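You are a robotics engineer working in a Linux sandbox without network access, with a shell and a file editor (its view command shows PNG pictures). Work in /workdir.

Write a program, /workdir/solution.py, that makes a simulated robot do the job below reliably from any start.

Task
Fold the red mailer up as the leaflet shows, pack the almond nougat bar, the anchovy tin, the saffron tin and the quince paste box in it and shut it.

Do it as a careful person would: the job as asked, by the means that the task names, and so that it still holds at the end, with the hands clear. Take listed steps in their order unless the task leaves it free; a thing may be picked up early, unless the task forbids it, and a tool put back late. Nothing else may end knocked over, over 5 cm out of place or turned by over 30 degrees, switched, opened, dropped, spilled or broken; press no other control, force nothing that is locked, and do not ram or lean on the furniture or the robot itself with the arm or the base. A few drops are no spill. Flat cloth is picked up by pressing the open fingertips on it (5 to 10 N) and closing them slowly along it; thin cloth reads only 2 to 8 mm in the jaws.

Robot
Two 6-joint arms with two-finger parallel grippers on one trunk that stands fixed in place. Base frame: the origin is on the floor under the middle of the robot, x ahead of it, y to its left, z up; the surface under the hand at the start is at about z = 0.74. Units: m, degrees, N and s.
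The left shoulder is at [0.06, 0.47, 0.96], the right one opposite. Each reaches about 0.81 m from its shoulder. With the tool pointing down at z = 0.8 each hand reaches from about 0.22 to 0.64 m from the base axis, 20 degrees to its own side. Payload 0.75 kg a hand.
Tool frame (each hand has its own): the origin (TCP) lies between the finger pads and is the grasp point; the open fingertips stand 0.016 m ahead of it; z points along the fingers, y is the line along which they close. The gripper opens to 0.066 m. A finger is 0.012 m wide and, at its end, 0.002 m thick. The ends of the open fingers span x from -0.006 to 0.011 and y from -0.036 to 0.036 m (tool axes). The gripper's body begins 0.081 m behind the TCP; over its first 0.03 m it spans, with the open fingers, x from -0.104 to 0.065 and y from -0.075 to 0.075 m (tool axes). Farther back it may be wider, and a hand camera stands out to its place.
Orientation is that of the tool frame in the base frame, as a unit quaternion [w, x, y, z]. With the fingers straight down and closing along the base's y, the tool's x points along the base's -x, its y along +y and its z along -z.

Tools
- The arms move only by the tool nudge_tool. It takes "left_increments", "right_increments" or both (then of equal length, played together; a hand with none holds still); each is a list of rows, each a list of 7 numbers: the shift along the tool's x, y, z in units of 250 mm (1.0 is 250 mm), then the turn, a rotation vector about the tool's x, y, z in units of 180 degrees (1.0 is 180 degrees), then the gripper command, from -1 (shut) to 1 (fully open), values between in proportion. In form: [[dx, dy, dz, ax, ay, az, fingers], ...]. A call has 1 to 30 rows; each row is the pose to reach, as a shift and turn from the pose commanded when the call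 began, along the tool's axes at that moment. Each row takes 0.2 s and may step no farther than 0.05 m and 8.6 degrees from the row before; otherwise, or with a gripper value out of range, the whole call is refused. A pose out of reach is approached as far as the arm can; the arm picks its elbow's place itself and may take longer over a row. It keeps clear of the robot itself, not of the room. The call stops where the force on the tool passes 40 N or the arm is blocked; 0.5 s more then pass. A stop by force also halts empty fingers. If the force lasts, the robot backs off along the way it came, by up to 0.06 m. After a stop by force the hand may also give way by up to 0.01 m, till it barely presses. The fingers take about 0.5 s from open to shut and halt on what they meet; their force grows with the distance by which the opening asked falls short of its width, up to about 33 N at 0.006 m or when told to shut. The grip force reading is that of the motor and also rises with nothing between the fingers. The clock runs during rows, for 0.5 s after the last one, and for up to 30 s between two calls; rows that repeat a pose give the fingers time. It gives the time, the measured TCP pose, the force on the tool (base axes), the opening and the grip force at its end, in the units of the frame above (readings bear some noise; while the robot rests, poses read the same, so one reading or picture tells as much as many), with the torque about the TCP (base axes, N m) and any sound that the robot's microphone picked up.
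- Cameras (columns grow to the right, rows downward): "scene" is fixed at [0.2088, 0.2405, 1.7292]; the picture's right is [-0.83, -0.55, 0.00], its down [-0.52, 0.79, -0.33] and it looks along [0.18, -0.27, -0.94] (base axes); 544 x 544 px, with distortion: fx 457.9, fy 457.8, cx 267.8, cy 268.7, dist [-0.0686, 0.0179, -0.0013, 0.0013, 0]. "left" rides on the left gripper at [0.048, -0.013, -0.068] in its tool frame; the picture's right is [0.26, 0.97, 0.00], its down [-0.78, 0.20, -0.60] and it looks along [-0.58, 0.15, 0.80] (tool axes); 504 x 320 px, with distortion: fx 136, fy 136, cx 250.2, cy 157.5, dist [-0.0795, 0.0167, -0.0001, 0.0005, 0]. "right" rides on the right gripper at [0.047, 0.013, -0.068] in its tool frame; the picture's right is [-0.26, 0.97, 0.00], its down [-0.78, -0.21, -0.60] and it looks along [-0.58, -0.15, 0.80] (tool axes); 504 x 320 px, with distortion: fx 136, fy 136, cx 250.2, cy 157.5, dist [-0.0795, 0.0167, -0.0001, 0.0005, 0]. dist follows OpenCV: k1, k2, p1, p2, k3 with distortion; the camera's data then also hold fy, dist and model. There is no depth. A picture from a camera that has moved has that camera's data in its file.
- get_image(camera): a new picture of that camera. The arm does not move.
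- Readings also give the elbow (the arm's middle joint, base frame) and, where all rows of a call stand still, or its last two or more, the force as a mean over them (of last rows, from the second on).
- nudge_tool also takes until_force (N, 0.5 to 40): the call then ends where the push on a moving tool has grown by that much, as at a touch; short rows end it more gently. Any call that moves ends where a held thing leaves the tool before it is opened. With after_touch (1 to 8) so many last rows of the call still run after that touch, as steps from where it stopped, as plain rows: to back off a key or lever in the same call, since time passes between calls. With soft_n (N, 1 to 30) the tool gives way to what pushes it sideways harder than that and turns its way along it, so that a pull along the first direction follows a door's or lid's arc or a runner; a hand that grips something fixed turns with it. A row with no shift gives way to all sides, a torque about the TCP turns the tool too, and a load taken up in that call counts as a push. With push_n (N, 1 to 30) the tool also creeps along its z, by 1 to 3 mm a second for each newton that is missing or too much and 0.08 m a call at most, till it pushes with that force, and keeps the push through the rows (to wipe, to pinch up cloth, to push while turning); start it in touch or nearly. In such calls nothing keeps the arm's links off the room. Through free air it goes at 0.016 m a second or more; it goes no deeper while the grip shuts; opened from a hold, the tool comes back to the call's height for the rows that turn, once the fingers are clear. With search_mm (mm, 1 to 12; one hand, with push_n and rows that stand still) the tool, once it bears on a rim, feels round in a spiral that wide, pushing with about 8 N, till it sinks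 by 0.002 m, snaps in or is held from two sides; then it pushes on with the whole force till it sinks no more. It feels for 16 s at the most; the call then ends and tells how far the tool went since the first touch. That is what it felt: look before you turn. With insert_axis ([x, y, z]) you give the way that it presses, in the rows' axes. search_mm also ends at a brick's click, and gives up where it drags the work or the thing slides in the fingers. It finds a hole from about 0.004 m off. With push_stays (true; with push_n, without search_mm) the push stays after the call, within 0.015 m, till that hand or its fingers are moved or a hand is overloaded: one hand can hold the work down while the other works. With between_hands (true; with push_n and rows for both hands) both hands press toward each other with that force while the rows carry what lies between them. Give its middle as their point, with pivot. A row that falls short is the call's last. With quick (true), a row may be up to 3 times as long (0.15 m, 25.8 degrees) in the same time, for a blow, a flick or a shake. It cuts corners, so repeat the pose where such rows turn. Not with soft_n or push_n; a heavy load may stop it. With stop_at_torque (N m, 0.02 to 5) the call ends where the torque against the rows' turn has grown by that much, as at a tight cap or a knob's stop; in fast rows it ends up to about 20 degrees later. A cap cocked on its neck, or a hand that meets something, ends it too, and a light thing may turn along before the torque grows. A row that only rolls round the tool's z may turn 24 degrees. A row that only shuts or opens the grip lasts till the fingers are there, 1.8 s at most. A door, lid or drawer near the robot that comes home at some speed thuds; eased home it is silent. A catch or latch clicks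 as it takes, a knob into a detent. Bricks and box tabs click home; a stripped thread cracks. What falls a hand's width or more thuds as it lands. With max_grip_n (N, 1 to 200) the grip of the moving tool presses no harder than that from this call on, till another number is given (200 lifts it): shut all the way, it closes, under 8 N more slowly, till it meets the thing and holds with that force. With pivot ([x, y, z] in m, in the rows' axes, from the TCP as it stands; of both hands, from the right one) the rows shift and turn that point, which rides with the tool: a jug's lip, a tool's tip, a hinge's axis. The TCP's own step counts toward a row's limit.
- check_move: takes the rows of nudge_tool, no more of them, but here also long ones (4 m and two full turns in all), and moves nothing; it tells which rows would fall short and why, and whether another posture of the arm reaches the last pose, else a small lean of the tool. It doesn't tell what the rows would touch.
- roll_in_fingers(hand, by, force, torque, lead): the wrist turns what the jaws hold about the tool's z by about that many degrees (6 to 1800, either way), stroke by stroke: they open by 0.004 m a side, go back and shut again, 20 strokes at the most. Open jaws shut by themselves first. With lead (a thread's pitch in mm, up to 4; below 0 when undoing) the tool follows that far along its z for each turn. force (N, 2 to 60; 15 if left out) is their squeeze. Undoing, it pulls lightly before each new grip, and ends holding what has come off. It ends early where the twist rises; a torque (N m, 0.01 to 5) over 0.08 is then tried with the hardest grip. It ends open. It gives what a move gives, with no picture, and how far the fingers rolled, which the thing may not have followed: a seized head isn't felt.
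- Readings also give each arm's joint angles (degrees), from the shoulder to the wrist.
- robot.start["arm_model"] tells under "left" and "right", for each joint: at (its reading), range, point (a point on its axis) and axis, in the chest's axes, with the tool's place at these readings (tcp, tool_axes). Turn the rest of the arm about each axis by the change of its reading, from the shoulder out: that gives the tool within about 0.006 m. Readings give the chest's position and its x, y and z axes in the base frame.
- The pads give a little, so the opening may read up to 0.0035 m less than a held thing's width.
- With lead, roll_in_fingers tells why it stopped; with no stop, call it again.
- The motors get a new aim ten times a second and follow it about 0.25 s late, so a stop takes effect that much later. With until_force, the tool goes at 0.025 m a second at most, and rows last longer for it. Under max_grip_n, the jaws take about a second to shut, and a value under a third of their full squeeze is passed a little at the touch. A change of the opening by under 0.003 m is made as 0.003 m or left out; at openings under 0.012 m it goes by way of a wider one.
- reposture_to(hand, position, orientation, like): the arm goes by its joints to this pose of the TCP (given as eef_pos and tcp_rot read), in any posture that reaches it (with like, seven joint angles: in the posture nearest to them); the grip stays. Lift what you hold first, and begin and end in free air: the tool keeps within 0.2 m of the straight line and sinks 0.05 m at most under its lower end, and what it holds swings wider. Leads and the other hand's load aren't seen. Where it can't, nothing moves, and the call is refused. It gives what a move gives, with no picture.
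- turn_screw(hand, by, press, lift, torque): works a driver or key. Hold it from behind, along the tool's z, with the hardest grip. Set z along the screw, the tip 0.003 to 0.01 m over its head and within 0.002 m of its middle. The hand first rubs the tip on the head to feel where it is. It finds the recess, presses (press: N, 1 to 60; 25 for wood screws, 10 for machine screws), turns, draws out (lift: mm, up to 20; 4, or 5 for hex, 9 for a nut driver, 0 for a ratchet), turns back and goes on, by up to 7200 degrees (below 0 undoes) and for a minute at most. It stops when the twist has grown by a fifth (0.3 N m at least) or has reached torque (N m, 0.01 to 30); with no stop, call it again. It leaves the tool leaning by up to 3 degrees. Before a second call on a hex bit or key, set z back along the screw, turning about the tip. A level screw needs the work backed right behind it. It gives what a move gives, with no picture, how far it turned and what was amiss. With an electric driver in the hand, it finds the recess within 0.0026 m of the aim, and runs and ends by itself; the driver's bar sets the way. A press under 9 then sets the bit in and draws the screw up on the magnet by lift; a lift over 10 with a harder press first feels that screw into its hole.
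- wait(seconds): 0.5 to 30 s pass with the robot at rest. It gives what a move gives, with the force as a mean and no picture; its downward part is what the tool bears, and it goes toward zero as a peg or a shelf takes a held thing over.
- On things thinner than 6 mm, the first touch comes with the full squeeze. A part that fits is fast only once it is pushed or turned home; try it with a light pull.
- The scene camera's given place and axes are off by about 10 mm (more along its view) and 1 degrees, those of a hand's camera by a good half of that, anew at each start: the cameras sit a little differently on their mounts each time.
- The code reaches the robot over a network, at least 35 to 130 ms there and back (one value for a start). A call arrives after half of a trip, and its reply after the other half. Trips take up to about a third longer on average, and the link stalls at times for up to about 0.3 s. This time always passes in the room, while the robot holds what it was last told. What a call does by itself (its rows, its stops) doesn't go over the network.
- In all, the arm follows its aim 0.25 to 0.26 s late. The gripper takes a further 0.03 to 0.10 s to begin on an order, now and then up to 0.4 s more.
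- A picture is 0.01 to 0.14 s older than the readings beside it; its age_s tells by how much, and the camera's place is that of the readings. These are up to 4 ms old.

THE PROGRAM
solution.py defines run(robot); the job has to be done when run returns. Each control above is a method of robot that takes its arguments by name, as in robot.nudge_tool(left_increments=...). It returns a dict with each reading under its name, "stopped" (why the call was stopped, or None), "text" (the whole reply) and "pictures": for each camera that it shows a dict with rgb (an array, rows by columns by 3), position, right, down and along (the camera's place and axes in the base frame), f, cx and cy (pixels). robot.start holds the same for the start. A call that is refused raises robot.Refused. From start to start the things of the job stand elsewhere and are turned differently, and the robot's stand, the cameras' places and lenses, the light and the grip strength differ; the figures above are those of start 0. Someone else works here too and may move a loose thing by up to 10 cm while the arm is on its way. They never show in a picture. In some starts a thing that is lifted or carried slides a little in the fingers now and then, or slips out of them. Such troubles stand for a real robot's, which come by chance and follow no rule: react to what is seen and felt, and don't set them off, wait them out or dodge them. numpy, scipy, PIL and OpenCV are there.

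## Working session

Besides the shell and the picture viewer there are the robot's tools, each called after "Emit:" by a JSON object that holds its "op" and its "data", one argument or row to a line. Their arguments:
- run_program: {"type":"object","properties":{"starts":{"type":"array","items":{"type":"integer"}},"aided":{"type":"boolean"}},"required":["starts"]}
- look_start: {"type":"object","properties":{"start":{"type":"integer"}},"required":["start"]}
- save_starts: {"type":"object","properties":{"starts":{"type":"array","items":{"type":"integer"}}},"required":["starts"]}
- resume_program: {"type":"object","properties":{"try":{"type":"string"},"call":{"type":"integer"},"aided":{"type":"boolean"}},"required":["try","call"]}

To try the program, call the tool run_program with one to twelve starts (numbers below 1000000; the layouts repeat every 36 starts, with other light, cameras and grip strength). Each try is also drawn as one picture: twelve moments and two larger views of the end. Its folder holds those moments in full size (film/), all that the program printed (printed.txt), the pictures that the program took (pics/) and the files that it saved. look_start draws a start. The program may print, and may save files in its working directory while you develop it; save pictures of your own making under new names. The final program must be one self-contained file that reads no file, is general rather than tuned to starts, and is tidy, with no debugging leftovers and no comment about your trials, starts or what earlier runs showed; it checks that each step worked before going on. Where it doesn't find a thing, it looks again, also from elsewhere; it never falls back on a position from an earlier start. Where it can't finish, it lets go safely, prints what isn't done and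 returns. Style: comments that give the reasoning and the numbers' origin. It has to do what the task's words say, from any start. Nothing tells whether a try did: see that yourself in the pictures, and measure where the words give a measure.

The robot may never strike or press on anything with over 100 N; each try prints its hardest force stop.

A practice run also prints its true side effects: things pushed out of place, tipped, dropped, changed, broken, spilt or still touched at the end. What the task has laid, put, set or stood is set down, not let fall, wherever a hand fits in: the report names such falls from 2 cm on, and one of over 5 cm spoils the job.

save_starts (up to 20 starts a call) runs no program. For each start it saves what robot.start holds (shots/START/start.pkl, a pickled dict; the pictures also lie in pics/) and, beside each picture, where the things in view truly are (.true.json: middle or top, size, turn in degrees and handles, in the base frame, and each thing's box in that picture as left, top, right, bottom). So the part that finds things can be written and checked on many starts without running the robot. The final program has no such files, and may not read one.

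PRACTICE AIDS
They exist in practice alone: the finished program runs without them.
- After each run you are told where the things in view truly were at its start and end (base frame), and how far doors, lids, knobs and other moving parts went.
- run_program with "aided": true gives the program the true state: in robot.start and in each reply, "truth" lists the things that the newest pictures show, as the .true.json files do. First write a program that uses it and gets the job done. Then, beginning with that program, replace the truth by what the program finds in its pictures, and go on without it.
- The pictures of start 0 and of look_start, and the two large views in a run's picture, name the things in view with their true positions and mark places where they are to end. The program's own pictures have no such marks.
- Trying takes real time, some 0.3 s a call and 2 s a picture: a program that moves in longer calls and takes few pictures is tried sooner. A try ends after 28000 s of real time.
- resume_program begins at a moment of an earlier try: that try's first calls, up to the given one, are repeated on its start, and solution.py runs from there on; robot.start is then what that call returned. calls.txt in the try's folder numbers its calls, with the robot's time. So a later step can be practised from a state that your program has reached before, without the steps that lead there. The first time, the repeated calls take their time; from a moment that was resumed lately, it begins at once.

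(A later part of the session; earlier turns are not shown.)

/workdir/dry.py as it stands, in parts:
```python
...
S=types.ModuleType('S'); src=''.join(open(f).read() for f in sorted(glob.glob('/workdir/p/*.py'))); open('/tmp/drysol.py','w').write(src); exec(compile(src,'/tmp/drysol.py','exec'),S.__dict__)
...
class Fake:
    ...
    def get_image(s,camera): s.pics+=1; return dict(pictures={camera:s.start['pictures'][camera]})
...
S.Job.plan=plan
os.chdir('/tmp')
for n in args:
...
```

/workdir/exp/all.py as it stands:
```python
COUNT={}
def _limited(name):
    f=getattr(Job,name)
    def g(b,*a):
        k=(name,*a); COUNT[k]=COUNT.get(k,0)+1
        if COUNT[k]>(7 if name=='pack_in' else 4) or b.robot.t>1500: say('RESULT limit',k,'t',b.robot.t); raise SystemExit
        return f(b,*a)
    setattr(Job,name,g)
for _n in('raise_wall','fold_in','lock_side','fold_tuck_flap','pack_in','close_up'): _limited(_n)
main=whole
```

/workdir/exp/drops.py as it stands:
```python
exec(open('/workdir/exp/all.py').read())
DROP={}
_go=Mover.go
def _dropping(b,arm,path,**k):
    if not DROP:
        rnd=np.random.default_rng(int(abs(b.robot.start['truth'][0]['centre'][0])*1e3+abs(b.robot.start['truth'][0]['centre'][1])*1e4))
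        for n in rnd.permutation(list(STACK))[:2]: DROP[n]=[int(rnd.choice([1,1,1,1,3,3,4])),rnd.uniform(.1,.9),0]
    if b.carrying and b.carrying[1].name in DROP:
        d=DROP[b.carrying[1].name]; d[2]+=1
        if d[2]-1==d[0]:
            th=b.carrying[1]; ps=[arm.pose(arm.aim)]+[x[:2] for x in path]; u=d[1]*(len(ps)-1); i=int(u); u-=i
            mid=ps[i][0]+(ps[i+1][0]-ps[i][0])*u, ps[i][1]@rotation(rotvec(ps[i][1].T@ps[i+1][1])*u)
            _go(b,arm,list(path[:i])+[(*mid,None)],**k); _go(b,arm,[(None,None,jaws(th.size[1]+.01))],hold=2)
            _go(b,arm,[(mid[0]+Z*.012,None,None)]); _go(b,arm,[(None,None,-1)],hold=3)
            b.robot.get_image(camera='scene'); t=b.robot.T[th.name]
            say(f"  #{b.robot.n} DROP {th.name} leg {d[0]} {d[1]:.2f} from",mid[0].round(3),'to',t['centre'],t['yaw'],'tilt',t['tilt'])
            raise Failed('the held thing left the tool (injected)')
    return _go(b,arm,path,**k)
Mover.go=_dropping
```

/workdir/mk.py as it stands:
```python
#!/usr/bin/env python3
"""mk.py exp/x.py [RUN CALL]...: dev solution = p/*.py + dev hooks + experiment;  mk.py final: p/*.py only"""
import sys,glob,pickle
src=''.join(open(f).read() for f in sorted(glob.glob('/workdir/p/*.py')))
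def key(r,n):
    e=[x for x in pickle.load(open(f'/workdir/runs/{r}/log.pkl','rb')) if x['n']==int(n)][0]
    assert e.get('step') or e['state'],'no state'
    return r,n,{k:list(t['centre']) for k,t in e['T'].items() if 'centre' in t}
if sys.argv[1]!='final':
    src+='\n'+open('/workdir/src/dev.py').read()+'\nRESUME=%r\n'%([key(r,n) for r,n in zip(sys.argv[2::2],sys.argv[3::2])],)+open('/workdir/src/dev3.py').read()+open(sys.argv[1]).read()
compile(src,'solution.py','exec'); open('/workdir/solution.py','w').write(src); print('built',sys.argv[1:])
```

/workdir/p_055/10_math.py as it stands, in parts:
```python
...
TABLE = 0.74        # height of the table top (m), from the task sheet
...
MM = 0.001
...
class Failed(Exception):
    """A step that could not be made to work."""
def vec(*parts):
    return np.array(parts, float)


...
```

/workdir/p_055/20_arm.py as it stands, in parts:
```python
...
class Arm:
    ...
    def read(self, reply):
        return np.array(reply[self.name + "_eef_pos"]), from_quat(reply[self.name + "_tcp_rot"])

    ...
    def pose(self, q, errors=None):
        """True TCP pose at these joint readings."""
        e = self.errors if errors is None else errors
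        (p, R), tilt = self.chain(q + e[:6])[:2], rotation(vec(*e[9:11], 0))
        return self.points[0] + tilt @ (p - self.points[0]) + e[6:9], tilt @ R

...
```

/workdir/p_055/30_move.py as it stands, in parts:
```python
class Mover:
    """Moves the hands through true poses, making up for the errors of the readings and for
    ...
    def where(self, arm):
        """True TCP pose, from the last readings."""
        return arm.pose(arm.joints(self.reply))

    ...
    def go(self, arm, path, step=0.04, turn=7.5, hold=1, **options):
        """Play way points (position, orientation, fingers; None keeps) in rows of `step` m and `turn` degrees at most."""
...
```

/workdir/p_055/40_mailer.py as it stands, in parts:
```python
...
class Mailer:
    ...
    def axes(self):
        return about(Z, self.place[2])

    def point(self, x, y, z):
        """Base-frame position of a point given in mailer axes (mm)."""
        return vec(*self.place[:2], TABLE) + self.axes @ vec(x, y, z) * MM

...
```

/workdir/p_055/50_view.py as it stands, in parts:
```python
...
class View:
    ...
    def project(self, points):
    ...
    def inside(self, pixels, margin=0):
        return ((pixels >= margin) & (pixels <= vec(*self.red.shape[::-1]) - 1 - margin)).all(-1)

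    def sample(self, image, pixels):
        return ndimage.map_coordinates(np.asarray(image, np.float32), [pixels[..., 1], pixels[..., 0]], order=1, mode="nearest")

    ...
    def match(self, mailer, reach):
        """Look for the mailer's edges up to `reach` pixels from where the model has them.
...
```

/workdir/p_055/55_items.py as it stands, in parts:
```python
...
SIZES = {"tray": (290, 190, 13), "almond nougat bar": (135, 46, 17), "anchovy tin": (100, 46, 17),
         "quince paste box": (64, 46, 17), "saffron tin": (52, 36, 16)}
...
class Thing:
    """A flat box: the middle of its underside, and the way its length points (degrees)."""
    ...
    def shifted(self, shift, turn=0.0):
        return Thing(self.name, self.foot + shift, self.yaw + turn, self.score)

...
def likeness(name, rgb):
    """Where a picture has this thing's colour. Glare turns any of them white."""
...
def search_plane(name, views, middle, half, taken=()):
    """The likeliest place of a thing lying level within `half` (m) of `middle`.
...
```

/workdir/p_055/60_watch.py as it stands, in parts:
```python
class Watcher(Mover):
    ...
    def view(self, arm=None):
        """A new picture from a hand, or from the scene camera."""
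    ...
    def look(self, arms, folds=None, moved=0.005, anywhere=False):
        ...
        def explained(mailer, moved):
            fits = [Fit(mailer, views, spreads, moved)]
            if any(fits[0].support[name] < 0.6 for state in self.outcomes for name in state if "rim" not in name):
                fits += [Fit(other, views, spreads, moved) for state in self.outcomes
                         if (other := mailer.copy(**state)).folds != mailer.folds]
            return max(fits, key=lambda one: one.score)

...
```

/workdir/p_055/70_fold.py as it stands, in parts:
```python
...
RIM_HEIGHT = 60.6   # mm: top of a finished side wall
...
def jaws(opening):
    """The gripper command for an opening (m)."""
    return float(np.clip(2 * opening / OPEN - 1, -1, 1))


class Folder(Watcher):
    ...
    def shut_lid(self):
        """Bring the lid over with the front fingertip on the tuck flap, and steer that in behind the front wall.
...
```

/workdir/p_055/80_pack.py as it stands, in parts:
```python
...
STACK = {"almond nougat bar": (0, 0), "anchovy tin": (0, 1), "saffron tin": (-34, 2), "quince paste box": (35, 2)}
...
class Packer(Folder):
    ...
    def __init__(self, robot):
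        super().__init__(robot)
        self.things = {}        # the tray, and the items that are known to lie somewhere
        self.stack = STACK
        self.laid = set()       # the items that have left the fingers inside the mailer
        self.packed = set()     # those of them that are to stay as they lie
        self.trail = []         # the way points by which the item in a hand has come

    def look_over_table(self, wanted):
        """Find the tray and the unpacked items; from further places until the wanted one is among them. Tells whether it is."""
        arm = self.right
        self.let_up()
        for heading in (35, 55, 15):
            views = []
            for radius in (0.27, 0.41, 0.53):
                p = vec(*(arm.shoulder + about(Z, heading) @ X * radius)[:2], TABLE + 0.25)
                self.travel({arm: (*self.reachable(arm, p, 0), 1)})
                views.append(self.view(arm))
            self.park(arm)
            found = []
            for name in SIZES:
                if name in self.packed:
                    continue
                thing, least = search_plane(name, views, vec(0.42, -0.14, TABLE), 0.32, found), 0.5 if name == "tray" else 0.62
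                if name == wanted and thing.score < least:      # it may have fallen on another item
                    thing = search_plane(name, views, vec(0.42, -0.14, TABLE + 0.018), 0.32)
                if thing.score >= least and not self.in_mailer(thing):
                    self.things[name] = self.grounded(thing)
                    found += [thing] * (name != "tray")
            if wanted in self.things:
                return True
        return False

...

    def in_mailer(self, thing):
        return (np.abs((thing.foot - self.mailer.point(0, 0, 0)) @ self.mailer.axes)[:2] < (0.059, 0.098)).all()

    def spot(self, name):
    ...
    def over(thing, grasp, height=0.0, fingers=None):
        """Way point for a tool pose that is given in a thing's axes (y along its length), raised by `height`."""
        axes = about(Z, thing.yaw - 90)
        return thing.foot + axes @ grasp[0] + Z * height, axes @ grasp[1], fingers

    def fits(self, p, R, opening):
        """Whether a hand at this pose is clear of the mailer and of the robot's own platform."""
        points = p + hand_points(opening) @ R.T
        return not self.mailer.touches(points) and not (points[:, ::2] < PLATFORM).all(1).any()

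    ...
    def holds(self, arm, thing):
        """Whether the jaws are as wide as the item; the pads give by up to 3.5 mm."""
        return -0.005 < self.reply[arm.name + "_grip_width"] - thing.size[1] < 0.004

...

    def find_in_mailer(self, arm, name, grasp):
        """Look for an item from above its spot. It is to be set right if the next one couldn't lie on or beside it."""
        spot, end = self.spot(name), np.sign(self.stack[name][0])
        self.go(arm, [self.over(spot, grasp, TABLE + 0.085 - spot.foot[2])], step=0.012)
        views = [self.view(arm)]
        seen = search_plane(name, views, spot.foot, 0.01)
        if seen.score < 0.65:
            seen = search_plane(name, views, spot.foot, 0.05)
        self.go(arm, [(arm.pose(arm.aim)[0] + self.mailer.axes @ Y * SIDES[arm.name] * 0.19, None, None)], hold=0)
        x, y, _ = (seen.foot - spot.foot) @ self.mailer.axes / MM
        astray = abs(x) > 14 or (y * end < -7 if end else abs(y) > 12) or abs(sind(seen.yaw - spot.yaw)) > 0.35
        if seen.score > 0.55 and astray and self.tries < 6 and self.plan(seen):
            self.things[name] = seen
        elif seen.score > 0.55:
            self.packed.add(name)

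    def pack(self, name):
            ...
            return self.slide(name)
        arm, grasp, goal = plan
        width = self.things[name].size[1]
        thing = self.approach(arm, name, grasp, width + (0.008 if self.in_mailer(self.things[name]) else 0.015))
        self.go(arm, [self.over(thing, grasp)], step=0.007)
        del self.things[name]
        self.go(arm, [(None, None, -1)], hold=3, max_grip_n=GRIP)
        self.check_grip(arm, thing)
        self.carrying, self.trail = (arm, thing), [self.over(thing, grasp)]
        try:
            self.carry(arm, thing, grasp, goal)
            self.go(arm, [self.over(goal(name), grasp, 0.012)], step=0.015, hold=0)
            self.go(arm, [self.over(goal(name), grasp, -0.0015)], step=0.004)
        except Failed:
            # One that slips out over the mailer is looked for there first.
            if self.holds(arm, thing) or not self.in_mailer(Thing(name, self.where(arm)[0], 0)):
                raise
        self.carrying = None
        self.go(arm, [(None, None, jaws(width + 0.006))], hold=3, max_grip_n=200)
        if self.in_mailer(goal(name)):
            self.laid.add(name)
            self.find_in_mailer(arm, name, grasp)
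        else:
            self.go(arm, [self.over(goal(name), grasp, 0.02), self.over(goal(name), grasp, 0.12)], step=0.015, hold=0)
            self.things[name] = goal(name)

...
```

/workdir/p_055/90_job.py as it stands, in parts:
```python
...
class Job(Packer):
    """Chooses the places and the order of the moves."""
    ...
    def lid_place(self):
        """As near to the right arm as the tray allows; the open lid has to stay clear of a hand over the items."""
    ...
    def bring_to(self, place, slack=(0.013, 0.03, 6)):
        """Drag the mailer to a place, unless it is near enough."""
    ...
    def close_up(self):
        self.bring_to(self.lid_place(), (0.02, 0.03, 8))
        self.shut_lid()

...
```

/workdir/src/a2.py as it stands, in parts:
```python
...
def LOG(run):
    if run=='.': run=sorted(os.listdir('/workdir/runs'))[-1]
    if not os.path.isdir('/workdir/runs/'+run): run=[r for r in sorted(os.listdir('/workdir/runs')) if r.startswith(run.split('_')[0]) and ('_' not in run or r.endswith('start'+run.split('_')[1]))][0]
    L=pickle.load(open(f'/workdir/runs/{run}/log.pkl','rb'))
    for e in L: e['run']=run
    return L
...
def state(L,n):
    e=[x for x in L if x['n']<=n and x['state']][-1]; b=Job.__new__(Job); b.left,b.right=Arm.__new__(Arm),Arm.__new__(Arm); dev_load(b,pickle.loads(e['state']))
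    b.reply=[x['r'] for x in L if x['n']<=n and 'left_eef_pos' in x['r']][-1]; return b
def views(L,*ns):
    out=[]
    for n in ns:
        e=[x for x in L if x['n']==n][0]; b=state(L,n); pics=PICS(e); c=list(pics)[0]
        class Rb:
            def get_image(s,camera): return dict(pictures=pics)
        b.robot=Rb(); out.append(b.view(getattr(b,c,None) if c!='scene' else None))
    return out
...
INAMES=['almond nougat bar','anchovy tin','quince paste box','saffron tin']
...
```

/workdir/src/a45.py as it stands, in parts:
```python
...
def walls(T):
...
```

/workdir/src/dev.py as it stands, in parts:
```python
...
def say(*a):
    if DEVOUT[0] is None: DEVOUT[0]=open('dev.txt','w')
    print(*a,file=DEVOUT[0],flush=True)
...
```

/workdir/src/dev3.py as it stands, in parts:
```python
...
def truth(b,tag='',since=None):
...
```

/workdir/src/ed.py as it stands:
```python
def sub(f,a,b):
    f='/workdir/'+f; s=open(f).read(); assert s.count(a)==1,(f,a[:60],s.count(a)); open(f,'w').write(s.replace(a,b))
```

```bash
cd /workdir; export OMP_NUM_THREADS=1; cat > /tmp/ci.py <<'E'
exec(open('/workdir/src/a2.py').read())
import re
def area(name,view,m):
    grid=np.array([m.point(x,y,20) for x in range(-48,49,3) for y in range(-87,88,3)])
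    px=view.project(grid); return (view.inside(px)*view.sample(view.free*(likeness(name,view.rgb)==1),px)).sum()*9
for run in sys.argv[1:]:
    L=LOG(run); txt=open(f'runs/{L[0]["run"]}/dev.txt').read().split('\n'); last=None; ns=[]
    for l in txt:
        if ' carry ' in l: last=True
        elif last and re.match(r'\s+#\d+ (almond|anchovy|saffron|quince) ',l): ns.append(int(l.split()[0][1:])); last=False
        elif l.startswith('#'): last=False
    for n in ns:
        v=views(L,n)[0]; m=state(L,n).mailer; T=[e for e in L if e['n']==n][0]['T']; o=[]
        for name in INAMES:
            c=(np.array(T[name]['centre'])-m.point(0,0,0))@m.axes; ins=abs(c[0])<.06 and abs(c[1])<.098
            o.append(f"{name[:3]}{'+' if ins else '-'}{area(name,v,m):5.0f}")
        print(run,n,*o,flush=True)
E
(python3 /tmp/ci.py 055_215 055_210 055_183 055_184 055_185 055_186 055_188 055_194 055_196 055_201 055_204 055_212 > /tmp/l1.txt & python3 /tmp/ci.py 054_144 054_146 054_151 054_154 054_156 054_157 054_159 054_162 054_169 054_171 054_173 054_175 > /tmp/l2.txt; wait); cat /tmp/l1.txt /tmp/l2.txt | paste - - 
```

```text
055_215 348 alm+ 5077 anc-    0 qui-   63 saf-    0	055_215 370 alm+ 3429 anc+ 2996 qui-   63 saf-  135
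055_215 412 alm+ 1937 anc+ 1472 qui-  124 saf+ 2261	055_215 460 alm+  198 anc+  133 qui+ 3273 saf+  618
055_215 480 alm+  381 anc+  852 qui+ 3418 saf+  768	055_210 382 alm-    0 anc+ 2869 qui-    0 saf-  287
055_210 404 alm-    0 anc+ 3513 qui-    0 saf-  286	055_210 445 alm-  580 anc+  440 qui+ 3472 saf-   43
055_210 465 alm+ 6319 anc+    0 qui+   86 saf-    0	055_183 398 alm-    5 anc+ 2964 qui-    0 saf-  474
055_183 446 alm-   46 anc+ 1576 qui-   89 saf+ 1865	055_183 466 alm-  322 anc+    0 qui+ 3693 saf+  613
055_183 486 alm+ 7104 anc+    0 qui+ 1139 saf+    0	055_184 351 alm+ 5146 anc-    0 qui-  442 saf-    0
055_184 399 alm+  628 anc+ 4182 qui-   11 saf-  218	055_184 447 alm+  367 anc+ 2205 qui-  189 saf+ 2329
055_184 467 alm+  749 anc+  195 qui+ 3985 saf+  656	055_185 374 alm+ 4611 anc-    0 qui-  158 saf-    0
055_185 397 alm+  414 anc+ 3849 qui-    1 saf-  184	055_185 445 alm+  494 anc+ 2262 qui-   98 saf+ 2229
055_185 465 alm+  393 anc+  368 qui+ 4634 saf+  302	055_186 361 alm+ 4513 anc-    0 qui-  350 saf-    0
055_186 397 alm+  993 anc+ 4055 qui-   26 saf-  102	055_186 476 alm+  282 anc+ 1685 qui-  155 saf+ 2054
055_186 526 alm+ 4092 anc+  240 qui+ 3035 saf+ 2184	055_188 379 alm-    6 anc+ 2766 qui-    0 saf-  281
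055_188 399 alm-   28 anc+ 1828 qui-   46 saf+ 1505	055_188 439 alm-  232 anc+   13 qui+ 3617 saf+  292
055_188 487 alm+ 8648 anc+    0 qui+  918 saf+    0	055_194 393 alm+ 4344 anc-    0 qui-  661 saf-    0
055_194 413 alm+  372 anc+ 3758 qui-   17 saf-  153	055_194 459 alm+  290 anc+ 2366 qui-  158 saf+ 2131
055_194 479 alm+  387 anc+  313 qui+ 4792 saf+  250	055_196 352 alm+ 4798 anc-    0 qui- 1999 saf-    0
055_196 372 alm+ 1159 anc+ 2977 qui-   31 saf-   95	055_196 395 alm+  359 anc+ 3062 qui-  188 saf+ 1411
055_196 450 alm+  408 anc+  197 qui+ 4811 saf+   77	055_201 449 alm+ 4067 anc-    0 qui-    5 saf-    0
055_201 469 alm+  398 anc+ 4194 qui-    0 saf-  301	055_201 517 alm+   80 anc+ 2647 qui-   54 saf+ 2386
055_201 537 alm+  382 anc+  138 qui+ 4473 saf+  596	055_204 390 alm+ 5012 anc-    0 qui-  203 saf-    0
055_204 410 alm+  768 anc+ 3985 qui-   12 saf-  263	055_204 459 alm+  139 anc+ 1958 qui-   92 saf+ 2341
055_204 479 alm+  329 anc+   36 qui+ 4441 saf+ 1012	055_212 379 alm-    0 anc+ 3077 qui-    0 saf-  155
055_212 399 alm-   62 anc+ 1832 qui-   44 saf+ 1566	055_212 451 alm-  677 anc+  348 qui+ 3503 saf+  147
055_212 471 alm+ 5340 anc+    0 qui+  784 saf+    0	054_144 350 alm+ 4521 anc-    0 qui-  177 saf-    0
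054_144 370 alm+  541 anc+ 3626 qui-    0 saf-  213	054_144 390 alm+  297 anc+ 2259 qui-  115 saf+ 1986
054_144 430 alm+  977 anc+  121 qui+ 4116 saf+  622	054_146 358 alm+ 4646 anc-    0 qui-  658 saf-    0
054_146 398 alm+  887 anc+ 3439 qui-   52 saf-  211	054_146 418 alm+  366 anc+ 2234 qui-  179 saf+ 1705
054_146 438 alm+  331 anc+    2 qui+ 4998 saf+  273	054_151 372 alm-  102 anc+ 2521 qui-    0 saf-  134
054_151 392 alm-   40 anc+ 1521 qui-  130 saf+ 1217	054_151 412 alm-  166 anc+   88 qui+ 3674 saf+  220
054_151 460 alm+ 7405 anc+    0 qui+ 3035 saf+    0	054_154 366 alm-    8 anc+ 3136 qui-    0 saf-  355
054_154 386 alm-   70 anc+ 1605 qui-   26 saf+ 1772	054_154 406 alm-  877 anc+   86 qui+ 3507 saf+  481
054_154 436 alm+ 8534 anc+    0 qui+  633 saf+    0	054_156 371 alm+ 4369 anc-    0 qui-    5 saf-    0
054_156 411 alm+  281 anc+ 4356 qui-    0 saf-  298	054_156 431 alm+  171 anc+ 2592 qui-   63 saf+ 2321
054_156 451 alm+  416 anc+  187 qui+ 4273 saf+  644	054_157 366 alm+ 5031 anc-    0 qui-  690 saf-    0
054_157 386 alm+  427 anc+ 4330 qui-    1 saf-  326	054_157 406 alm+  293 anc+ 2361 qui-  131 saf+ 1913
054_157 426 alm+  524 anc+   64 qui+ 4102 saf+  657	054_159 353 alm-    0 anc+ 2849 qui-    0 saf-  411
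054_159 373 alm-   68 anc+ 1586 qui-   13 saf+ 1655	054_159 393 alm-  436 anc+   35 qui+ 3507 saf+  254
054_159 423 alm+ 6156 anc+    0 qui+  232 saf+    0	054_162 375 alm-   66 anc+ 2104 qui-    0 saf-  183
054_162 411 alm-   31 anc+  587 qui-   98 saf+ 1216	054_162 481 alm-  217 anc+  103 qui+ 3661 saf+ 1417
054_162 555 alm+ 8584 anc+    0 qui+ 4863 saf+    0	054_169 382 alm+ 4747 anc-    0 qui-  733 saf-    0
054_169 402 alm+  864 anc+ 3433 qui-    6 saf-  286	054_169 422 alm+  271 anc+ 2044 qui-  162 saf+ 1992
054_169 452 alm+  281 anc+  102 qui+ 4872 saf+  410	054_171 376 alm+ 4829 anc-    0 qui-   52 saf-    0
054_171 396 alm+  558 anc+ 4240 qui-    2 saf-  222	054_171 426 alm+  202 anc+ 2166 qui-   89 saf+ 2243
054_171 446 alm+  369 anc+  135 qui+ 4394 saf+  587	054_173 444 alm+ 3911 anc-    0 qui-  484 saf-    0
054_173 500 alm+  670 anc+ 3048 qui-    6 saf-  244	054_173 522 alm+  140 anc+ 1022 qui-  107 saf+ 1945
054_173 544 alm+  158 anc+    0 qui+ 4611 saf+ 1373	054_175 398 alm+ 4297 anc-    0 qui-    7 saf-    0
054_175 434 alm+  649 anc+ 4159 qui-    0 saf-  268	054_175 456 alm+  209 anc+ 1575 qui-   35 saf+ 2939
054_175 492 alm+  934 anc+   43 qui+ 4276 saf+ 2334	
```

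```bash
cd /workdir; export OMP_NUM_THREADS=1; python3 - <<'E'
exec(open('/workdir/src/ed.py').read())
sub('p/60_watch.py','''            if any(fits[0].support[name] < 0.6 for state in self.outcomes for name in state if "rim" not in name):
''','''            # Seen from above, a lid that stands ajar has most of a shut one's edges, so it is always in doubt.
            if any(name == "lid" or fits[0].support[name] < 0.6 for state in self.outcomes for name in state if "rim" not in name):
''')
sub('p/90_job.py','''        self.bring_to(self.lid_place(), (0.02, 0.03, 8))
        self.shut_lid()''','''        if self.mailer.folds["lid"] < 5:    # farther over, the tuck flap hangs where the fingers take the front wall
            self.bring_to(self.lid_place(), (0.02, 0.03, 8))
        self.shut_lid()''')
sub('p/80_pack.py','''    def in_mailer(self, thing):
        return (np.abs((thing.foot - self.mailer.point(0, 0, 0)) @ self.mailer.axes)[:2] < (0.059, 0.098)).all()
''','''    def in_mailer(self, place, beyond=0.0):
        """Whether a place is over the mailer's floor, or no more than that beyond its side walls."""
        return (np.abs((place - self.mailer.point(0, 0, 0)) @ self.mailer.axes)[:2] < (0.059, 0.098 + beyond)).all()
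''')
s=open('p/80_pack.py').read()
for a in('thing','goal','self.things[name]','goal(name)'): s=s.replace(f'self.in_mailer({a})',f'self.in_mailer({a}.foot)')
open('p/80_pack.py','w').write(s)
sub('p/80_pack.py','''        self.laid = set()       # the items that have left the fingers inside the mailer
''','''        self.laid = set()       # the items that were felt or seen to come to lie in the mailer
''')
sub('p/80_pack.py','''    def find_in_mailer(self, arm, name, grasp):
        """Look for an item from above its spot. It is to be set right if the next one couldn't lie on or beside it."""
        spot, end = self.spot(name), np.sign(self.stack[name][0])
        self.go(arm, [self.over(spot, grasp, TABLE + 0.085 - spot.foot[2])], step=0.012)
        views = [self.view(arm)]
        seen = search_plane(name, views, spot.foot, 0.01)
        if seen.score < 0.65:
            seen = search_plane(name, views, spot.foot, 0.05)
''','''    def look_in(self, arm, spot, grasp):
        """A picture from above an item's spot."""
        p, R, fingers = self.over(spot, grasp, TABLE + 0.085 - spot.foot[2], jaws(spot.size[1] + 0.006))
        self.go(arm, [(vec(*arm.pose(arm.aim)[0][:2], p[2]), None, None), (p, R, fingers)], step=0.012)
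        return self.view(arm)

    def shows_inside(self, name, view):
        """Whether the item's colour covers a third of its own area in the mailer; the others' labels make up to a quarter."""
        pixels = view.project(np.array([self.mailer.point(x, y, 20) for x in range(-48, 49, 3) for y in range(-87, 88, 3)]))
        own = view.inside(pixels) * view.sample(view.free * (likeness(name, view.rgb) == 1), pixels)
        return own.sum() * 3 ** 2 > np.prod(SIZES[name][:2]) / 3

    def stroke_flat(self, arm, spot, grasp, inward):
        """Push a fallen item off the right wall, to the side that it is on. Outside, it may also stand on end."""
        at = lambda y, z: self.over(spot.shifted(self.mailer.point(0, y, z - 5) - spot.foot), grasp, 0, jaws(0.02))
        # The fingertips pass 4 mm over the rim; a leaning bar stands out by up to 50 mm above it and 60 mm beside it.
        if inward:
            self.go(arm, [at(0, 125), at(-190, 125), at(-190, RIM_HEIGHT + 4)], hold=0)
            self.go(arm, [at(-75, RIM_HEIGHT + 4)], step=0.008)
        else:
            self.go(arm, [at(-35, RIM_HEIGHT + 4), at(-106, RIM_HEIGHT + 4), at(-122, 44), at(-138, 36), at(-200, 36)], step=0.008)
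            self.go(arm, [at(-200, 125)], hold=0)

    def find_in_mailer(self, arm, name, grasp, slipped):
        """See where an item has come to lie. It is to be set right if the next one couldn't lie on or beside it."""
        spot, end = self.spot(name), np.sign(self.stack[name][0])
        well_inside = self.in_mailer(self.where(arm)[0], -0.04)
        view = self.look_in(arm, spot, grasp)
        if not (well_inside or self.shows_inside(name, view)):
            self.laid.discard(name)
            return self.stroke_flat(arm, spot, grasp, inward=False)
        self.laid.add(name)
        if slipped:
            self.stroke_flat(arm, spot, grasp, inward=True)
            view = self.look_in(arm, spot, grasp)
        seen = search_plane(name, [view], spot.foot, 0.01)
        if seen.score < 0.65:
            seen = search_plane(name, [view], spot.foot, 0.05)
''')
sub('p/80_pack.py','''        self.carrying, self.trail = (arm, thing), [self.over(thing, grasp)]
        try:''','''        self.carrying, self.trail, slipped = (arm, thing), [self.over(thing, grasp)], False
        try:''')
sub('p/80_pack.py','''            # One that slips out over the mailer is looked for there first.
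            if self.holds(arm, thing) or not self.in_mailer(Thing(name, self.where(arm)[0], 0)):
                raise
''','''            # One that slips out over the mailer or its wall is looked for there first.
            slipped = not self.holds(arm, thing) and self.in_mailer(self.where(arm)[0], 0.07)
            if not slipped:
                raise
''')
sub('p/80_pack.py','''        if self.in_mailer(goal(name).foot):
            self.laid.add(name)
            self.find_in_mailer(arm, name, grasp)
''','''        if self.in_mailer(goal(name).foot):
            self.find_in_mailer(arm, name, grasp, slipped)
''')
E
grep -n "in_mailer(" p/*.py | cut -c1-190
```

```text
p/80_pack.py:56:                if thing.score >= least and not self.in_mailer(thing.foot):
p/80_pack.py:75:        if thing.name != "tray" and not self.in_mailer(thing.foot):
p/80_pack.py:80:    def in_mailer(self, place, beyond=0.0):
p/80_pack.py:110:        end = self.beside(thing.name) if self.in_mailer(goal.foot) and not self.in_mailer(thing.foot) else goal
p/80_pack.py:138:        if not self.in_mailer(thing.foot) and self.ground(tips, thing.name, rim=False).max() > thing.foot[2] + 0.009:
p/80_pack.py:240:    def find_in_mailer(self, arm, name, grasp, slipped):
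p/80_pack.py:243:        well_inside = self.in_mailer(self.where(arm)[0], -0.04)
p/80_pack.py:277:        thing = self.approach(arm, name, grasp, width + (0.008 if self.in_mailer(self.things[name].foot) else 0.015))
p/80_pack.py:289:            slipped = not self.holds(arm, thing) and self.in_mailer(self.where(arm)[0], 0.07)
p/80_pack.py:294:        if self.in_mailer(goal(name).foot):
p/80_pack.py:295:            self.find_in_mailer(arm, name, grasp, slipped)
p/80_pack.py:316:        if self.in_mailer(goal(name).foot):
```

```bash
cd /workdir; export OMP_NUM_THREADS=1; python3 - <<'E'
exec(open('/workdir/src/ed.py').read())
sub('p/80_pack.py','''            slipped = not self.holds(arm, thing) and self.in_mailer(self.where(arm)[0], 0.07)
''','''            slipped = not self.holds(arm, thing) and goal == self.spot and self.in_mailer(self.where(arm)[0], 0.07)
''')
sub('p/80_pack.py','''        if self.in_mailer(goal(name).foot):
            self.find_in_mailer''','''        if goal == self.spot:
            self.find_in_mailer''')
sub('p/80_pack.py','''        if self.in_mailer(goal(name).foot):
            onward''','''        if goal == self.spot:
            onward''')
sub('dry.py',"os.chdir('/tmp')",'''if '-s' in sys.argv:
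    _c=S.Job.carry; SL={}
    def carry(b,arm,thing,grasp,goal):
        b.lost=False; _c(b,arm,thing,grasp,goal)
        if goal!=b.spot: return
        k=SL[f.n,thing.name]=SL.get((f.n,thing.name),0)+1
        if k<3:
            b.go(arm,[(arm.pose(arm.aim)[0]+b.mailer.axes@S.Y*(-.09-S.MM*b.stack[thing.name][0]),None,None)]); b.lost=k; raise S.Failed('slip')
    S.Job.carry=carry; S.Job.holds=lambda b,a,t:not(getattr(b,'lost',0) and sys._getframe(1).f_code.co_name=='pack'); S.Job.shows_inside=lambda b,n,v:b.lost==2
os.chdir('/tmp')''')
open('exp/drops.py','w').write('''exec(open('/workdir/exp/all.py').read())
DROP={}
_go=Mover.go
def _dropping(b,arm,path,**k):
    if not DROP:
        rnd=np.random.default_rng(int(abs(b.robot.start['truth'][0]['centre'][0])*1e3+abs(b.robot.start['truth'][0]['centre'][1])*1e4))
        for n in rnd.permutation(list(STACK))[:3]: DROP[n]=[rnd.uniform(-135,-62),0]
    if b.carrying and b.carrying[1].name in DROP and len(path)==1 and path[0][0] is not None:
        d=DROP[b.carrying[1].name]; p,R=arm.pose(arm.aim); y0,y1=((x-b.mailer.point(0,0,0))@b.mailer.axes[:,1]/MM for x in(p,path[0][0]))
        if not d[1] and y0<-150 and y1>-60:
            d[1]=1; th=b.carrying[1]; at=lambda y:p+(path[0][0]-p)*(y-y0)/(y1-y0)
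            _go(b,arm,[(at(d[0]),None,None)],**k); _go(b,arm,[(None,None,jaws(th.size[1]+.01))],hold=2)
            _go(b,arm,[(at(d[0]+15)+Z*.004,None,None)])
            b.robot.get_image(camera='scene'); t=b.robot.T[th.name]
            say(f"  #{b.robot.n} DROP {th.name} at y {d[0]:.0f} to",((t['centre']-b.mailer.point(0,0,0))@b.mailer.axes/MM).round(),t['yaw'],'tilt',t['tilt'])
            raise Failed('the held thing left the tool (injected)')
    return _go(b,arm,path,**k)
Mover.go=_dropping
_sf=Job.stroke_flat
def _stroke(b,arm,spot,grasp,inward):
    _sf(b,arm,spot,grasp,inward); b.robot.get_image(camera='scene'); b.robot.get_image(camera=arm.name); t=b.robot.T[spot.name]
    say(f"  #{b.robot.n} STROKE {'in' if inward else 'out'} {spot.name} to",((t['centre']-b.mailer.point(0,0,0))@b.mailer.axes/MM).round(),t['yaw'],'tilt',t['tilt'],'age',b.robot.n-b.robot.seen[spot.name]); truth(b,'stroke',b.robot.n-1)
Job.stroke_flat=_stroke
''')
E
python3 dry.py -s -w 1 13 29 31 2>&1 | grep "^start\|stroke\|look_in\|rror\|Not done\|shut\.\|can't" | cut -c1-220 | awk '!s[$0]++' | head -70
```

```text
start 1 [0.35, 0.197] -10.0     ['find_in_mailer:1691', 'stroke_flat:1675'] right [50, 26, 102, 3, 49, -37] J3:25
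    ['find_in_mailer:1691', 'stroke_flat:1675'] right [50, 26, 102, 3, 49, -37] J3:25
packing the saffron tin: the right hand can't reach [0.35  0.057 0.881]
The mailer is folded, packed and shut.
start 13 [0.406, 0.235] 8.0 packing the saffron tin: the right hand can't reach [0.35  0.096 0.881]
start 29 [0.297, 0.303] -12.0     ['shut_lid:1434', 'let_up:1108'] right [60, 27, 81, 13, 54, 147] hands:22
start 31 [0.41, 0.284] 1.0     ['find_in_mailer:1688', 'stroke_flat:1678'] left [48, 32, 98, 18, 40, -60] rail/RW:-7
```

```bash
cd /workdir; export OMP_NUM_THREADS=1; python3 - <<'E'
exec(open('/workdir/src/ed.py').read())
s=open('p/80_pack.py').read(); a=s.index('        at = lambda y, z: self.over(spot.shifted'); b=s.index('    def find_in_mailer')
s=s[:a]+'''        at = lambda y, z: self.over(spot.shifted(self.mailer.point(-8, y, z - 5) - spot.foot), grasp, 0, jaws(0.016))
        # The fingertips pass just over the rim; a leaning item stands out above it by up to a third of its length.
        low, high = RIM_HEIGHT + 4, RIM_HEIGHT + 6 + spot.size[0] / MM / 3
        if inward:
            self.go(arm, [at(-30, high), at(-190, high), at(-190, low)], hold=0)
            self.go(arm, [at(-75, low)], step=0.008)
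        else:
            self.go(arm, [at(-35, low), at(-106, low), at(-122, 44), at(-138, 36), at(-200, 36)], step=0.008)
            self.go(arm, [at(-200, high)], hold=0)

'''+s[b:]
open('p/80_pack.py','w').write(s)
E
(python3 dry.py -s -w 1 13 29 31 > /tmp/e1.txt 2>&1 & python3 dry.py -s -w 6 18 10 33 > /tmp/e2.txt 2>&1; wait); cat /tmp/e1.txt /tmp/e2.txt | grep "^start\|stroke\|look_in\|rror\|Not done\|shut\.\|can't" | cut -c1-220 | awk '!s[$0]++' | head -70
```

```text
start 1 [0.35, 0.197] -10.0     ['shut_lid:1434', 'let_up:1108'] right [53, 13, 102, 18, 49, 136] hands:21
The mailer is folded, packed and shut.
start 13 [0.406, 0.235] 8.0     ['shut_lid:1434', 'let_up:1108'] right [56, 19, 93, 16, 51, 142] hands:21
start 29 [0.297, 0.303] -12.0     ['shut_lid:1434', 'let_up:1108'] right [60, 27, 81, 13, 54, 147] hands:22
start 31 [0.41, 0.284] 1.0     ['find_in_mailer:1689', 'stroke_flat:1679'] left [49, 31, 99, 18, 39, -60] rail/RW:-2
start 6 [0.29, 0.251] 10.0     ['shut_lid:1434', 'let_up:1108'] right [60, 27, 80, 13, 55, 148] hands:22
start 18 [0.303, 0.322] 2.0     ['pack_in:1871', 'pack:1720'] right [50, 28, 119, -31, 5, 36] J5:5
    ['find_in_mailer:1689', 'stroke_flat:1679'] left [40, 26, 114, 48, 31, -95] rail/RW:-17
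start 10 [0.341, 0.226] 5.0     ['shut_lid:1434', 'let_up:1108'] right [56, 18, 94, 16, 50, 141] hands:21
start 33 [0.3, 0.201] 1.0     ['shut_lid:1434', 'let_up:1108'] right [56, 17, 95, 16, 50, 140] hands:21
```

```bash
cd /workdir; grep -n "in_mailer" src/dev*.py exp/all.py exp/drops.py; python3 mk.py exp/drops.py && rm -rf p_056 && cp -r p p_056
```

```text
built ['exp/drops.py']
```

Emit:
{"op": "run_program", "data": {
  "starts": [217,225,227,233,235,236,238,239,242,244,249,247],
  "aided": true
}}

```text
start 217: the program ran to its end; ended at 1349 s after 634 calls; force stops 0; side effects: saffron was dropped, not set down; saffron tin was let fall 7 cm into its place; picture: runs/056_start217/film.png
truly, at the start (base frame, m): red mailer middle [0.35, 0.197, 0.741], turned -100.0 degrees; almond nougat bar middle [0.395, -0.198, 0.752], turned 73.0 degrees; red mailer inside top [0.354, 0.196, 0.743], turned -100.0 degrees; anchovy tin middle [0.469, -0.221, 0.752], turned 73.0 degrees; saffron tin middle [0.552, -0.291, 0.752], turned 163.0 degrees; quince paste box middle [0.577, -0.211, 0.752], turned 163.0 degrees; black treats tray middle [0.488, -0.227, 0.746], turned 73.0 degrees; red mailer right front ear middle [0.244, 0.093, 0.741], turned to -0.0 degrees (shut 90.0, open 0.0); red mailer right outer wall middle [0.328, 0.072, 0.741], turned to -0.0 degrees (shut 90.0, open 0.0); red mailer right wall top middle [0.322, 0.04, 0.741], turned to 0.0 degrees (shut 90.0, open 0.0); red mailer right inner wall middle [0.317, 0.008, 0.741], turned to 0.0 degrees (shut 90.0, open 0.0); red mailer right back ear middle [0.414, 0.063, 0.741], turned to 0.0 degrees (shut 90.0, open 0.0); red mailer front wall middle [0.264, 0.213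, 0.741], turned to 0.0 degrees (shut 90.0, open 0.0); red mailer back wall middle [0.437, 0.182, 0.741], turned to -0.0 degrees (shut 90.0, open 0.0); red mailer right lid wing middle [0.504, 0.06, 0.741], turned to 0.0 degrees (shut 90.0, open 0.0); red mailer left front ear middle [0.286, 0.332, 0.741], turned to -0.0 degrees (shut 90.0, open 0.0)
truly, at the end (base frame, m): red mailer middle [0.345, 0.06, 0.741], turned -95.0 degrees; almond nougat bar middle [0.344, 0.059, 0.751], turned 85.0 degrees; red mailer inside top [0.349, 0.06, 0.743], turned -95.0 degrees; anchovy tin middle [0.346, 0.062, 0.768], turned 85.0 degrees; saffron tin middle [0.296, 0.003, 0.761], turned 96.0 degrees; quince paste box middle [0.577, -0.211, 0.752], turned 163.0 degrees; red mailer left wall top middle [0.354, 0.155, 0.8], turned to 82.5 degrees (shut 90.0, open 0.0); red mailer left front ear middle [0.321, 0.158, 0.769], turned to 89.5 degrees (shut 90.0, open 0.0); red mailer left outer wall middle [0.354, 0.158, 0.771], turned to 89.6 degrees (shut 90.0, open 0.0); red mailer left inner wall middle [0.353, 0.151, 0.772], turned to 96.7 degrees (shut 90.0, open 0.0); red mailer left lid wing middle [0.44, 0.139, 0.855], turned to 92.2 degrees (shut 90.0, open 0.0); red mailer left back ear middle [0.387, 0.152, 0.769], turned to 89.5 degrees (shut 90.0, open 0.0); red mailer front wall middle [0.286, 0.065, 0.77], turned to 90.0 degrees (shut 90.0, open 0.0); red mailer lid middle [0.447, 0.051, 0.839], turned to -46.5 degrees (shut 90.0, open 0.0); red mailer back wall middle [0.404, 0.055, 0.771], turned to 89.4 degrees (shut 90.0, open 0.0); red mailer tuck flap middle [0.479, 0.049, 0.901], turned to 68.5 degrees (shut 90.0, open 0.0)
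truly, parts that move: red mailer right front ear turns from 90 (shut) to 0 (open) degrees: -0 at the start, -8.7 to 161.5 on the way, 89.5 at the end; red mailer right outer wall turns from 90 (shut) to 0 (open) degrees: -0 at the start, -0.4 to 90.5 on the way, 89.6 at the end; red mailer right wall top turns from 90 (shut) to 0 (open) degrees: 0 at the start, -0.4 to 98.6 on the way, 80.1 at the end; red mailer right inner wall turns from 90 (shut) to 0 (open) degrees: 0 at the start, 0 to 111.2 on the way, 99.1 at the end; red mailer right back ear turns from 90 (shut) to 0 (open) degrees: 0 at the start, -9.3 to 165.2 on the way, 89.5 at the end; red mailer front wall turns from 90 (shut) to 0 (open) degrees: 0 at the start, 0 to 145.2 on the way, 90 at the end; red mailer back wall turns from 90 (shut) to 0 (open) degrees: -0 at the start, -0.1 to 145.1 on the way, 89.4 at the end; red mailer right lid wing turns from 90 (shut) to 0 (open) degrees: 0 at the start, 0 to 172 on the way, 100 at the end
packing the saffron tin: the saffron tin isn't where it was
packing the saffron tin: the saffron tin isn't where it was
packing the saffron tin: the saffron tin isn't where it was
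packing the saffron tin: the saffron tin isn't where it was
packing the saffron tin: the saffron tin isn't where it was
packing the saffron tin: the saffron tin isn't where it was

start 225: the program ran to its end; ended at 1230 s after 567 calls; force stops 0; side effects: saffron was dropped, not set down; saffron tin was let fall 5 cm into its place; picture: runs/056_start225/film.png
truly, at the start (base frame, m): red mailer middle [0.349, 0.161, 0.741], turned -102.0 degrees; almond nougat bar middle [0.386, -0.19, 0.752], turned 92.0 degrees; red mailer inside top [0.353, 0.16, 0.743], turned -102.0 degrees; anchovy tin middle [0.464, -0.187, 0.752], turned 92.0 degrees; saffron tin middle [0.565, -0.225, 0.752], turned -178.0 degrees; quince paste box middle [0.562, -0.141, 0.752], turned -178.0 degrees; red mailer back wall middle [0.435, 0.142, 0.741], turned to -0.0 degrees (shut 90.0, open 0.0); red mailer left outer wall middle [0.375, 0.285, 0.741], turned to -0.0 degrees (shut 90.0, open 0.0); red mailer front wall middle [0.263, 0.179, 0.741], turned to 0.0 degrees (shut 90.0, open 0.0); red mailer left back ear middle [0.458, 0.261, 0.741], turned to 0.0 degrees (shut 90.0, open 0.0); red mailer right outer wall middle [0.323, 0.036, 0.741], turned to -0.0 degrees (shut 90.0, open 0.0); red mailer lid middle [0.519, 0.125, 0.741], turned to -0.0 degrees (shut 90.0, open 0.0); red mailer left wall top middle [0.381, 0.317, 0.741], turned to 0.0 degrees (shut 90.0, open 0.0); red mailer right back ear middle [0.409, 0.024, 0.741], turned to 0.0 degrees (shut 90.0, open 0.0); red mailer left front ear middle [0.289, 0.297, 0.741], turned to -0.0 degrees (shut 90.0, open 0.0); black treats tray middle [0.484, -0.186, 0.746], turned 92.0 degrees
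truly, at the end (base frame, m): red mailer middle [0.346, 0.062, 0.741], turned -96.0 degrees; almond nougat bar middle [0.346, 0.056, 0.751], turned 83.0 degrees; red mailer inside top [0.35, 0.062, 0.743], turned -96.0 degrees; anchovy tin middle [0.345, 0.061, 0.768], turned -98.0 degrees; saffron tin middle [0.276, -0.087, 0.758], turned 20.0 degrees; quince paste box middle [0.557, -0.138, 0.752], turned -177.0 degrees; red mailer left wall top middle [0.356, 0.157, 0.8], turned to 80.6 degrees (shut 90.0, open 0.0); red mailer left front ear middle [0.323, 0.16, 0.769], turned to 89.5 degrees (shut 90.0, open 0.0); red mailer left outer wall middle [0.357, 0.16, 0.771], turned to 89.6 degrees (shut 90.0, open 0.0); red mailer left inner wall middle [0.356, 0.153, 0.772], turned to 98.6 degrees (shut 90.0, open 0.0); red mailer left lid wing middle [0.441, 0.136, 0.856], turned to 99.4 degrees (shut 90.0, open 0.0); red mailer front wall middle [0.287, 0.069, 0.77], turned to 89.5 degrees (shut 90.0, open 0.0); red mailer lid middle [0.445, 0.051, 0.84], turned to -44.7 degrees (shut 90.0, open 0.0); red mailer back wall middle [0.404, 0.056, 0.771], turned to 89.6 degrees (shut 90.0, open 0.0); red mailer tuck flap middle [0.475, 0.048, 0.904], turned to 68.6 degrees (shut 90.0, open 0.0); red mailer right wall top middle [0.335, -0.032, 0.8], turned to 80.7 degrees (shut 90.0, open 0.0)
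truly, parts that move: red mailer back wall turns from 90 (shut) to 0 (open) degrees: -0 at the start, -0 to 148 on the way, 89.6 at the end; red mailer left outer wall turns from 90 (shut) to 0 (open) degrees: -0 at the start, -0 to 90.5 on the way, 89.6 at the end; red mailer front wall turns from 90 (shut) to 0 (open) degrees: 0 at the start, -0.7 to 147 on the way, 89.5 at the end; red mailer left back ear turns from 90 (shut) to 0 (open) degrees: 0 at the start, -33.4 to 163.8 on the way, 89.5 at the end; red mailer right outer wall turns from 90 (shut) to 0 (open) degrees: -0 at the start, -0.6 to 90.5 on the way, 89.6 at the end; red mailer lid turns from 90 (shut) to 0 (open) degrees: -0 at the start, -79.2 to 2.2 on the way, -44.7 at the end; red mailer left wall top turns from 90 (shut) to 0 (open) degrees: 0 at the start, -9.9 to 99 on the way, 80.6 at the end; red mailer right back ear turns from 90 (shut) to 0 (open) degrees: 0 at the start, -13.4 to 164 on the way, 89.5 at the end
packing the saffron tin: the saffron tin isn't where it was
packing the saffron tin: the saffron tin isn't where it was
packing the saffron tin: the saffron tin isn't where it was
packing the saffron tin: the saffron tin isn't where it was
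packing the saffron tin: the saffron tin isn't where it was
packing the saffron tin: the saffron tin isn't where it was

start 227: the program ran to its end; ended at 1127 s after 530 calls; force stops 0; side effects: none; picture: runs/056_start227/film.png
truly, at the start (base frame, m): red mailer middle [0.299, 0.164, 0.741], turned -83.0 degrees; almond nougat bar middle [0.273, -0.313, 0.752], turned 117.0 degrees; red mailer inside top [0.303, 0.165, 0.743], turned -83.0 degrees; anchovy tin middle [0.343, -0.278, 0.752], turned 117.0 degrees; saffron tin middle [0.451, -0.27, 0.752], turned -153.0 degrees; quince paste box middle [0.413, -0.195, 0.752], turned -153.0 degrees; red mailer right outer wall middle [0.315, 0.038, 0.741], turned to -0.0 degrees (shut 90.0, open 0.0); red mailer right back ear middle [0.4, 0.055, 0.741], turned to 0.0 degrees (shut 90.0, open 0.0); red mailer right wall top middle [0.319, 0.006, 0.741], turned to 0.0 degrees (shut 90.0, open 0.0); red mailer right inner wall middle [0.323, -0.026, 0.741], turned to 0.0 degrees (shut 90.0, open 0.0); red mailer back wall middle [0.386, 0.175, 0.741], turned to -0.0 degrees (shut 90.0, open 0.0); black treats tray middle [0.36, -0.269, 0.746], turned 117.0 degrees; red mailer right front ear middle [0.228, 0.033, 0.741], turned to -0.0 degrees (shut 90.0, open 0.0); red mailer right lid wing middle [0.487, 0.079, 0.741], turned to 0.0 degrees (shut 90.0, open 0.0); red mailer front wall middle [0.212, 0.153, 0.741], turned to 0.0 degrees (shut 90.0, open 0.0); red mailer lid middle [0.472, 0.186, 0.741], turned to -0.0 degrees (shut 90.0, open 0.0)
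truly, at the end (base frame, m): black treats tray middle [0.36, -0.269, 0.746], turned 117.0 degrees; red mailer left wall top middle [0.342, 0.153, 0.8], turned to 81.8 degrees (shut 90.0, open 0.0); red mailer left outer wall middle [0.342, 0.157, 0.771], turned to 89.6 degrees (shut 90.0, open 0.0); red mailer left inner wall middle [0.342, 0.15, 0.772], turned to 97.5 degrees (shut 90.0, open 0.0); red mailer lid middle [0.339, 0.058, 0.797], turned to 91.1 degrees (shut 90.0, open 0.0); red mailer front wall middle [0.279, 0.061, 0.77], turned to 89.2 degrees (shut 90.0, open 0.0); red mailer tuck flap middle [0.282, 0.06, 0.769], turned to 88.5 degrees (shut 90.0, open 0.0); red mailer right wall top middle [0.335, -0.037, 0.8], turned to 81.4 degrees (shut 90.0, open 0.0); red mailer back wall middle [0.397, 0.056, 0.771], turned to 91.2 degrees (shut 90.0, open 0.0); red mailer right outer wall middle [0.334, -0.04, 0.771], turned to 89.6 degrees (shut 90.0, open 0.0)
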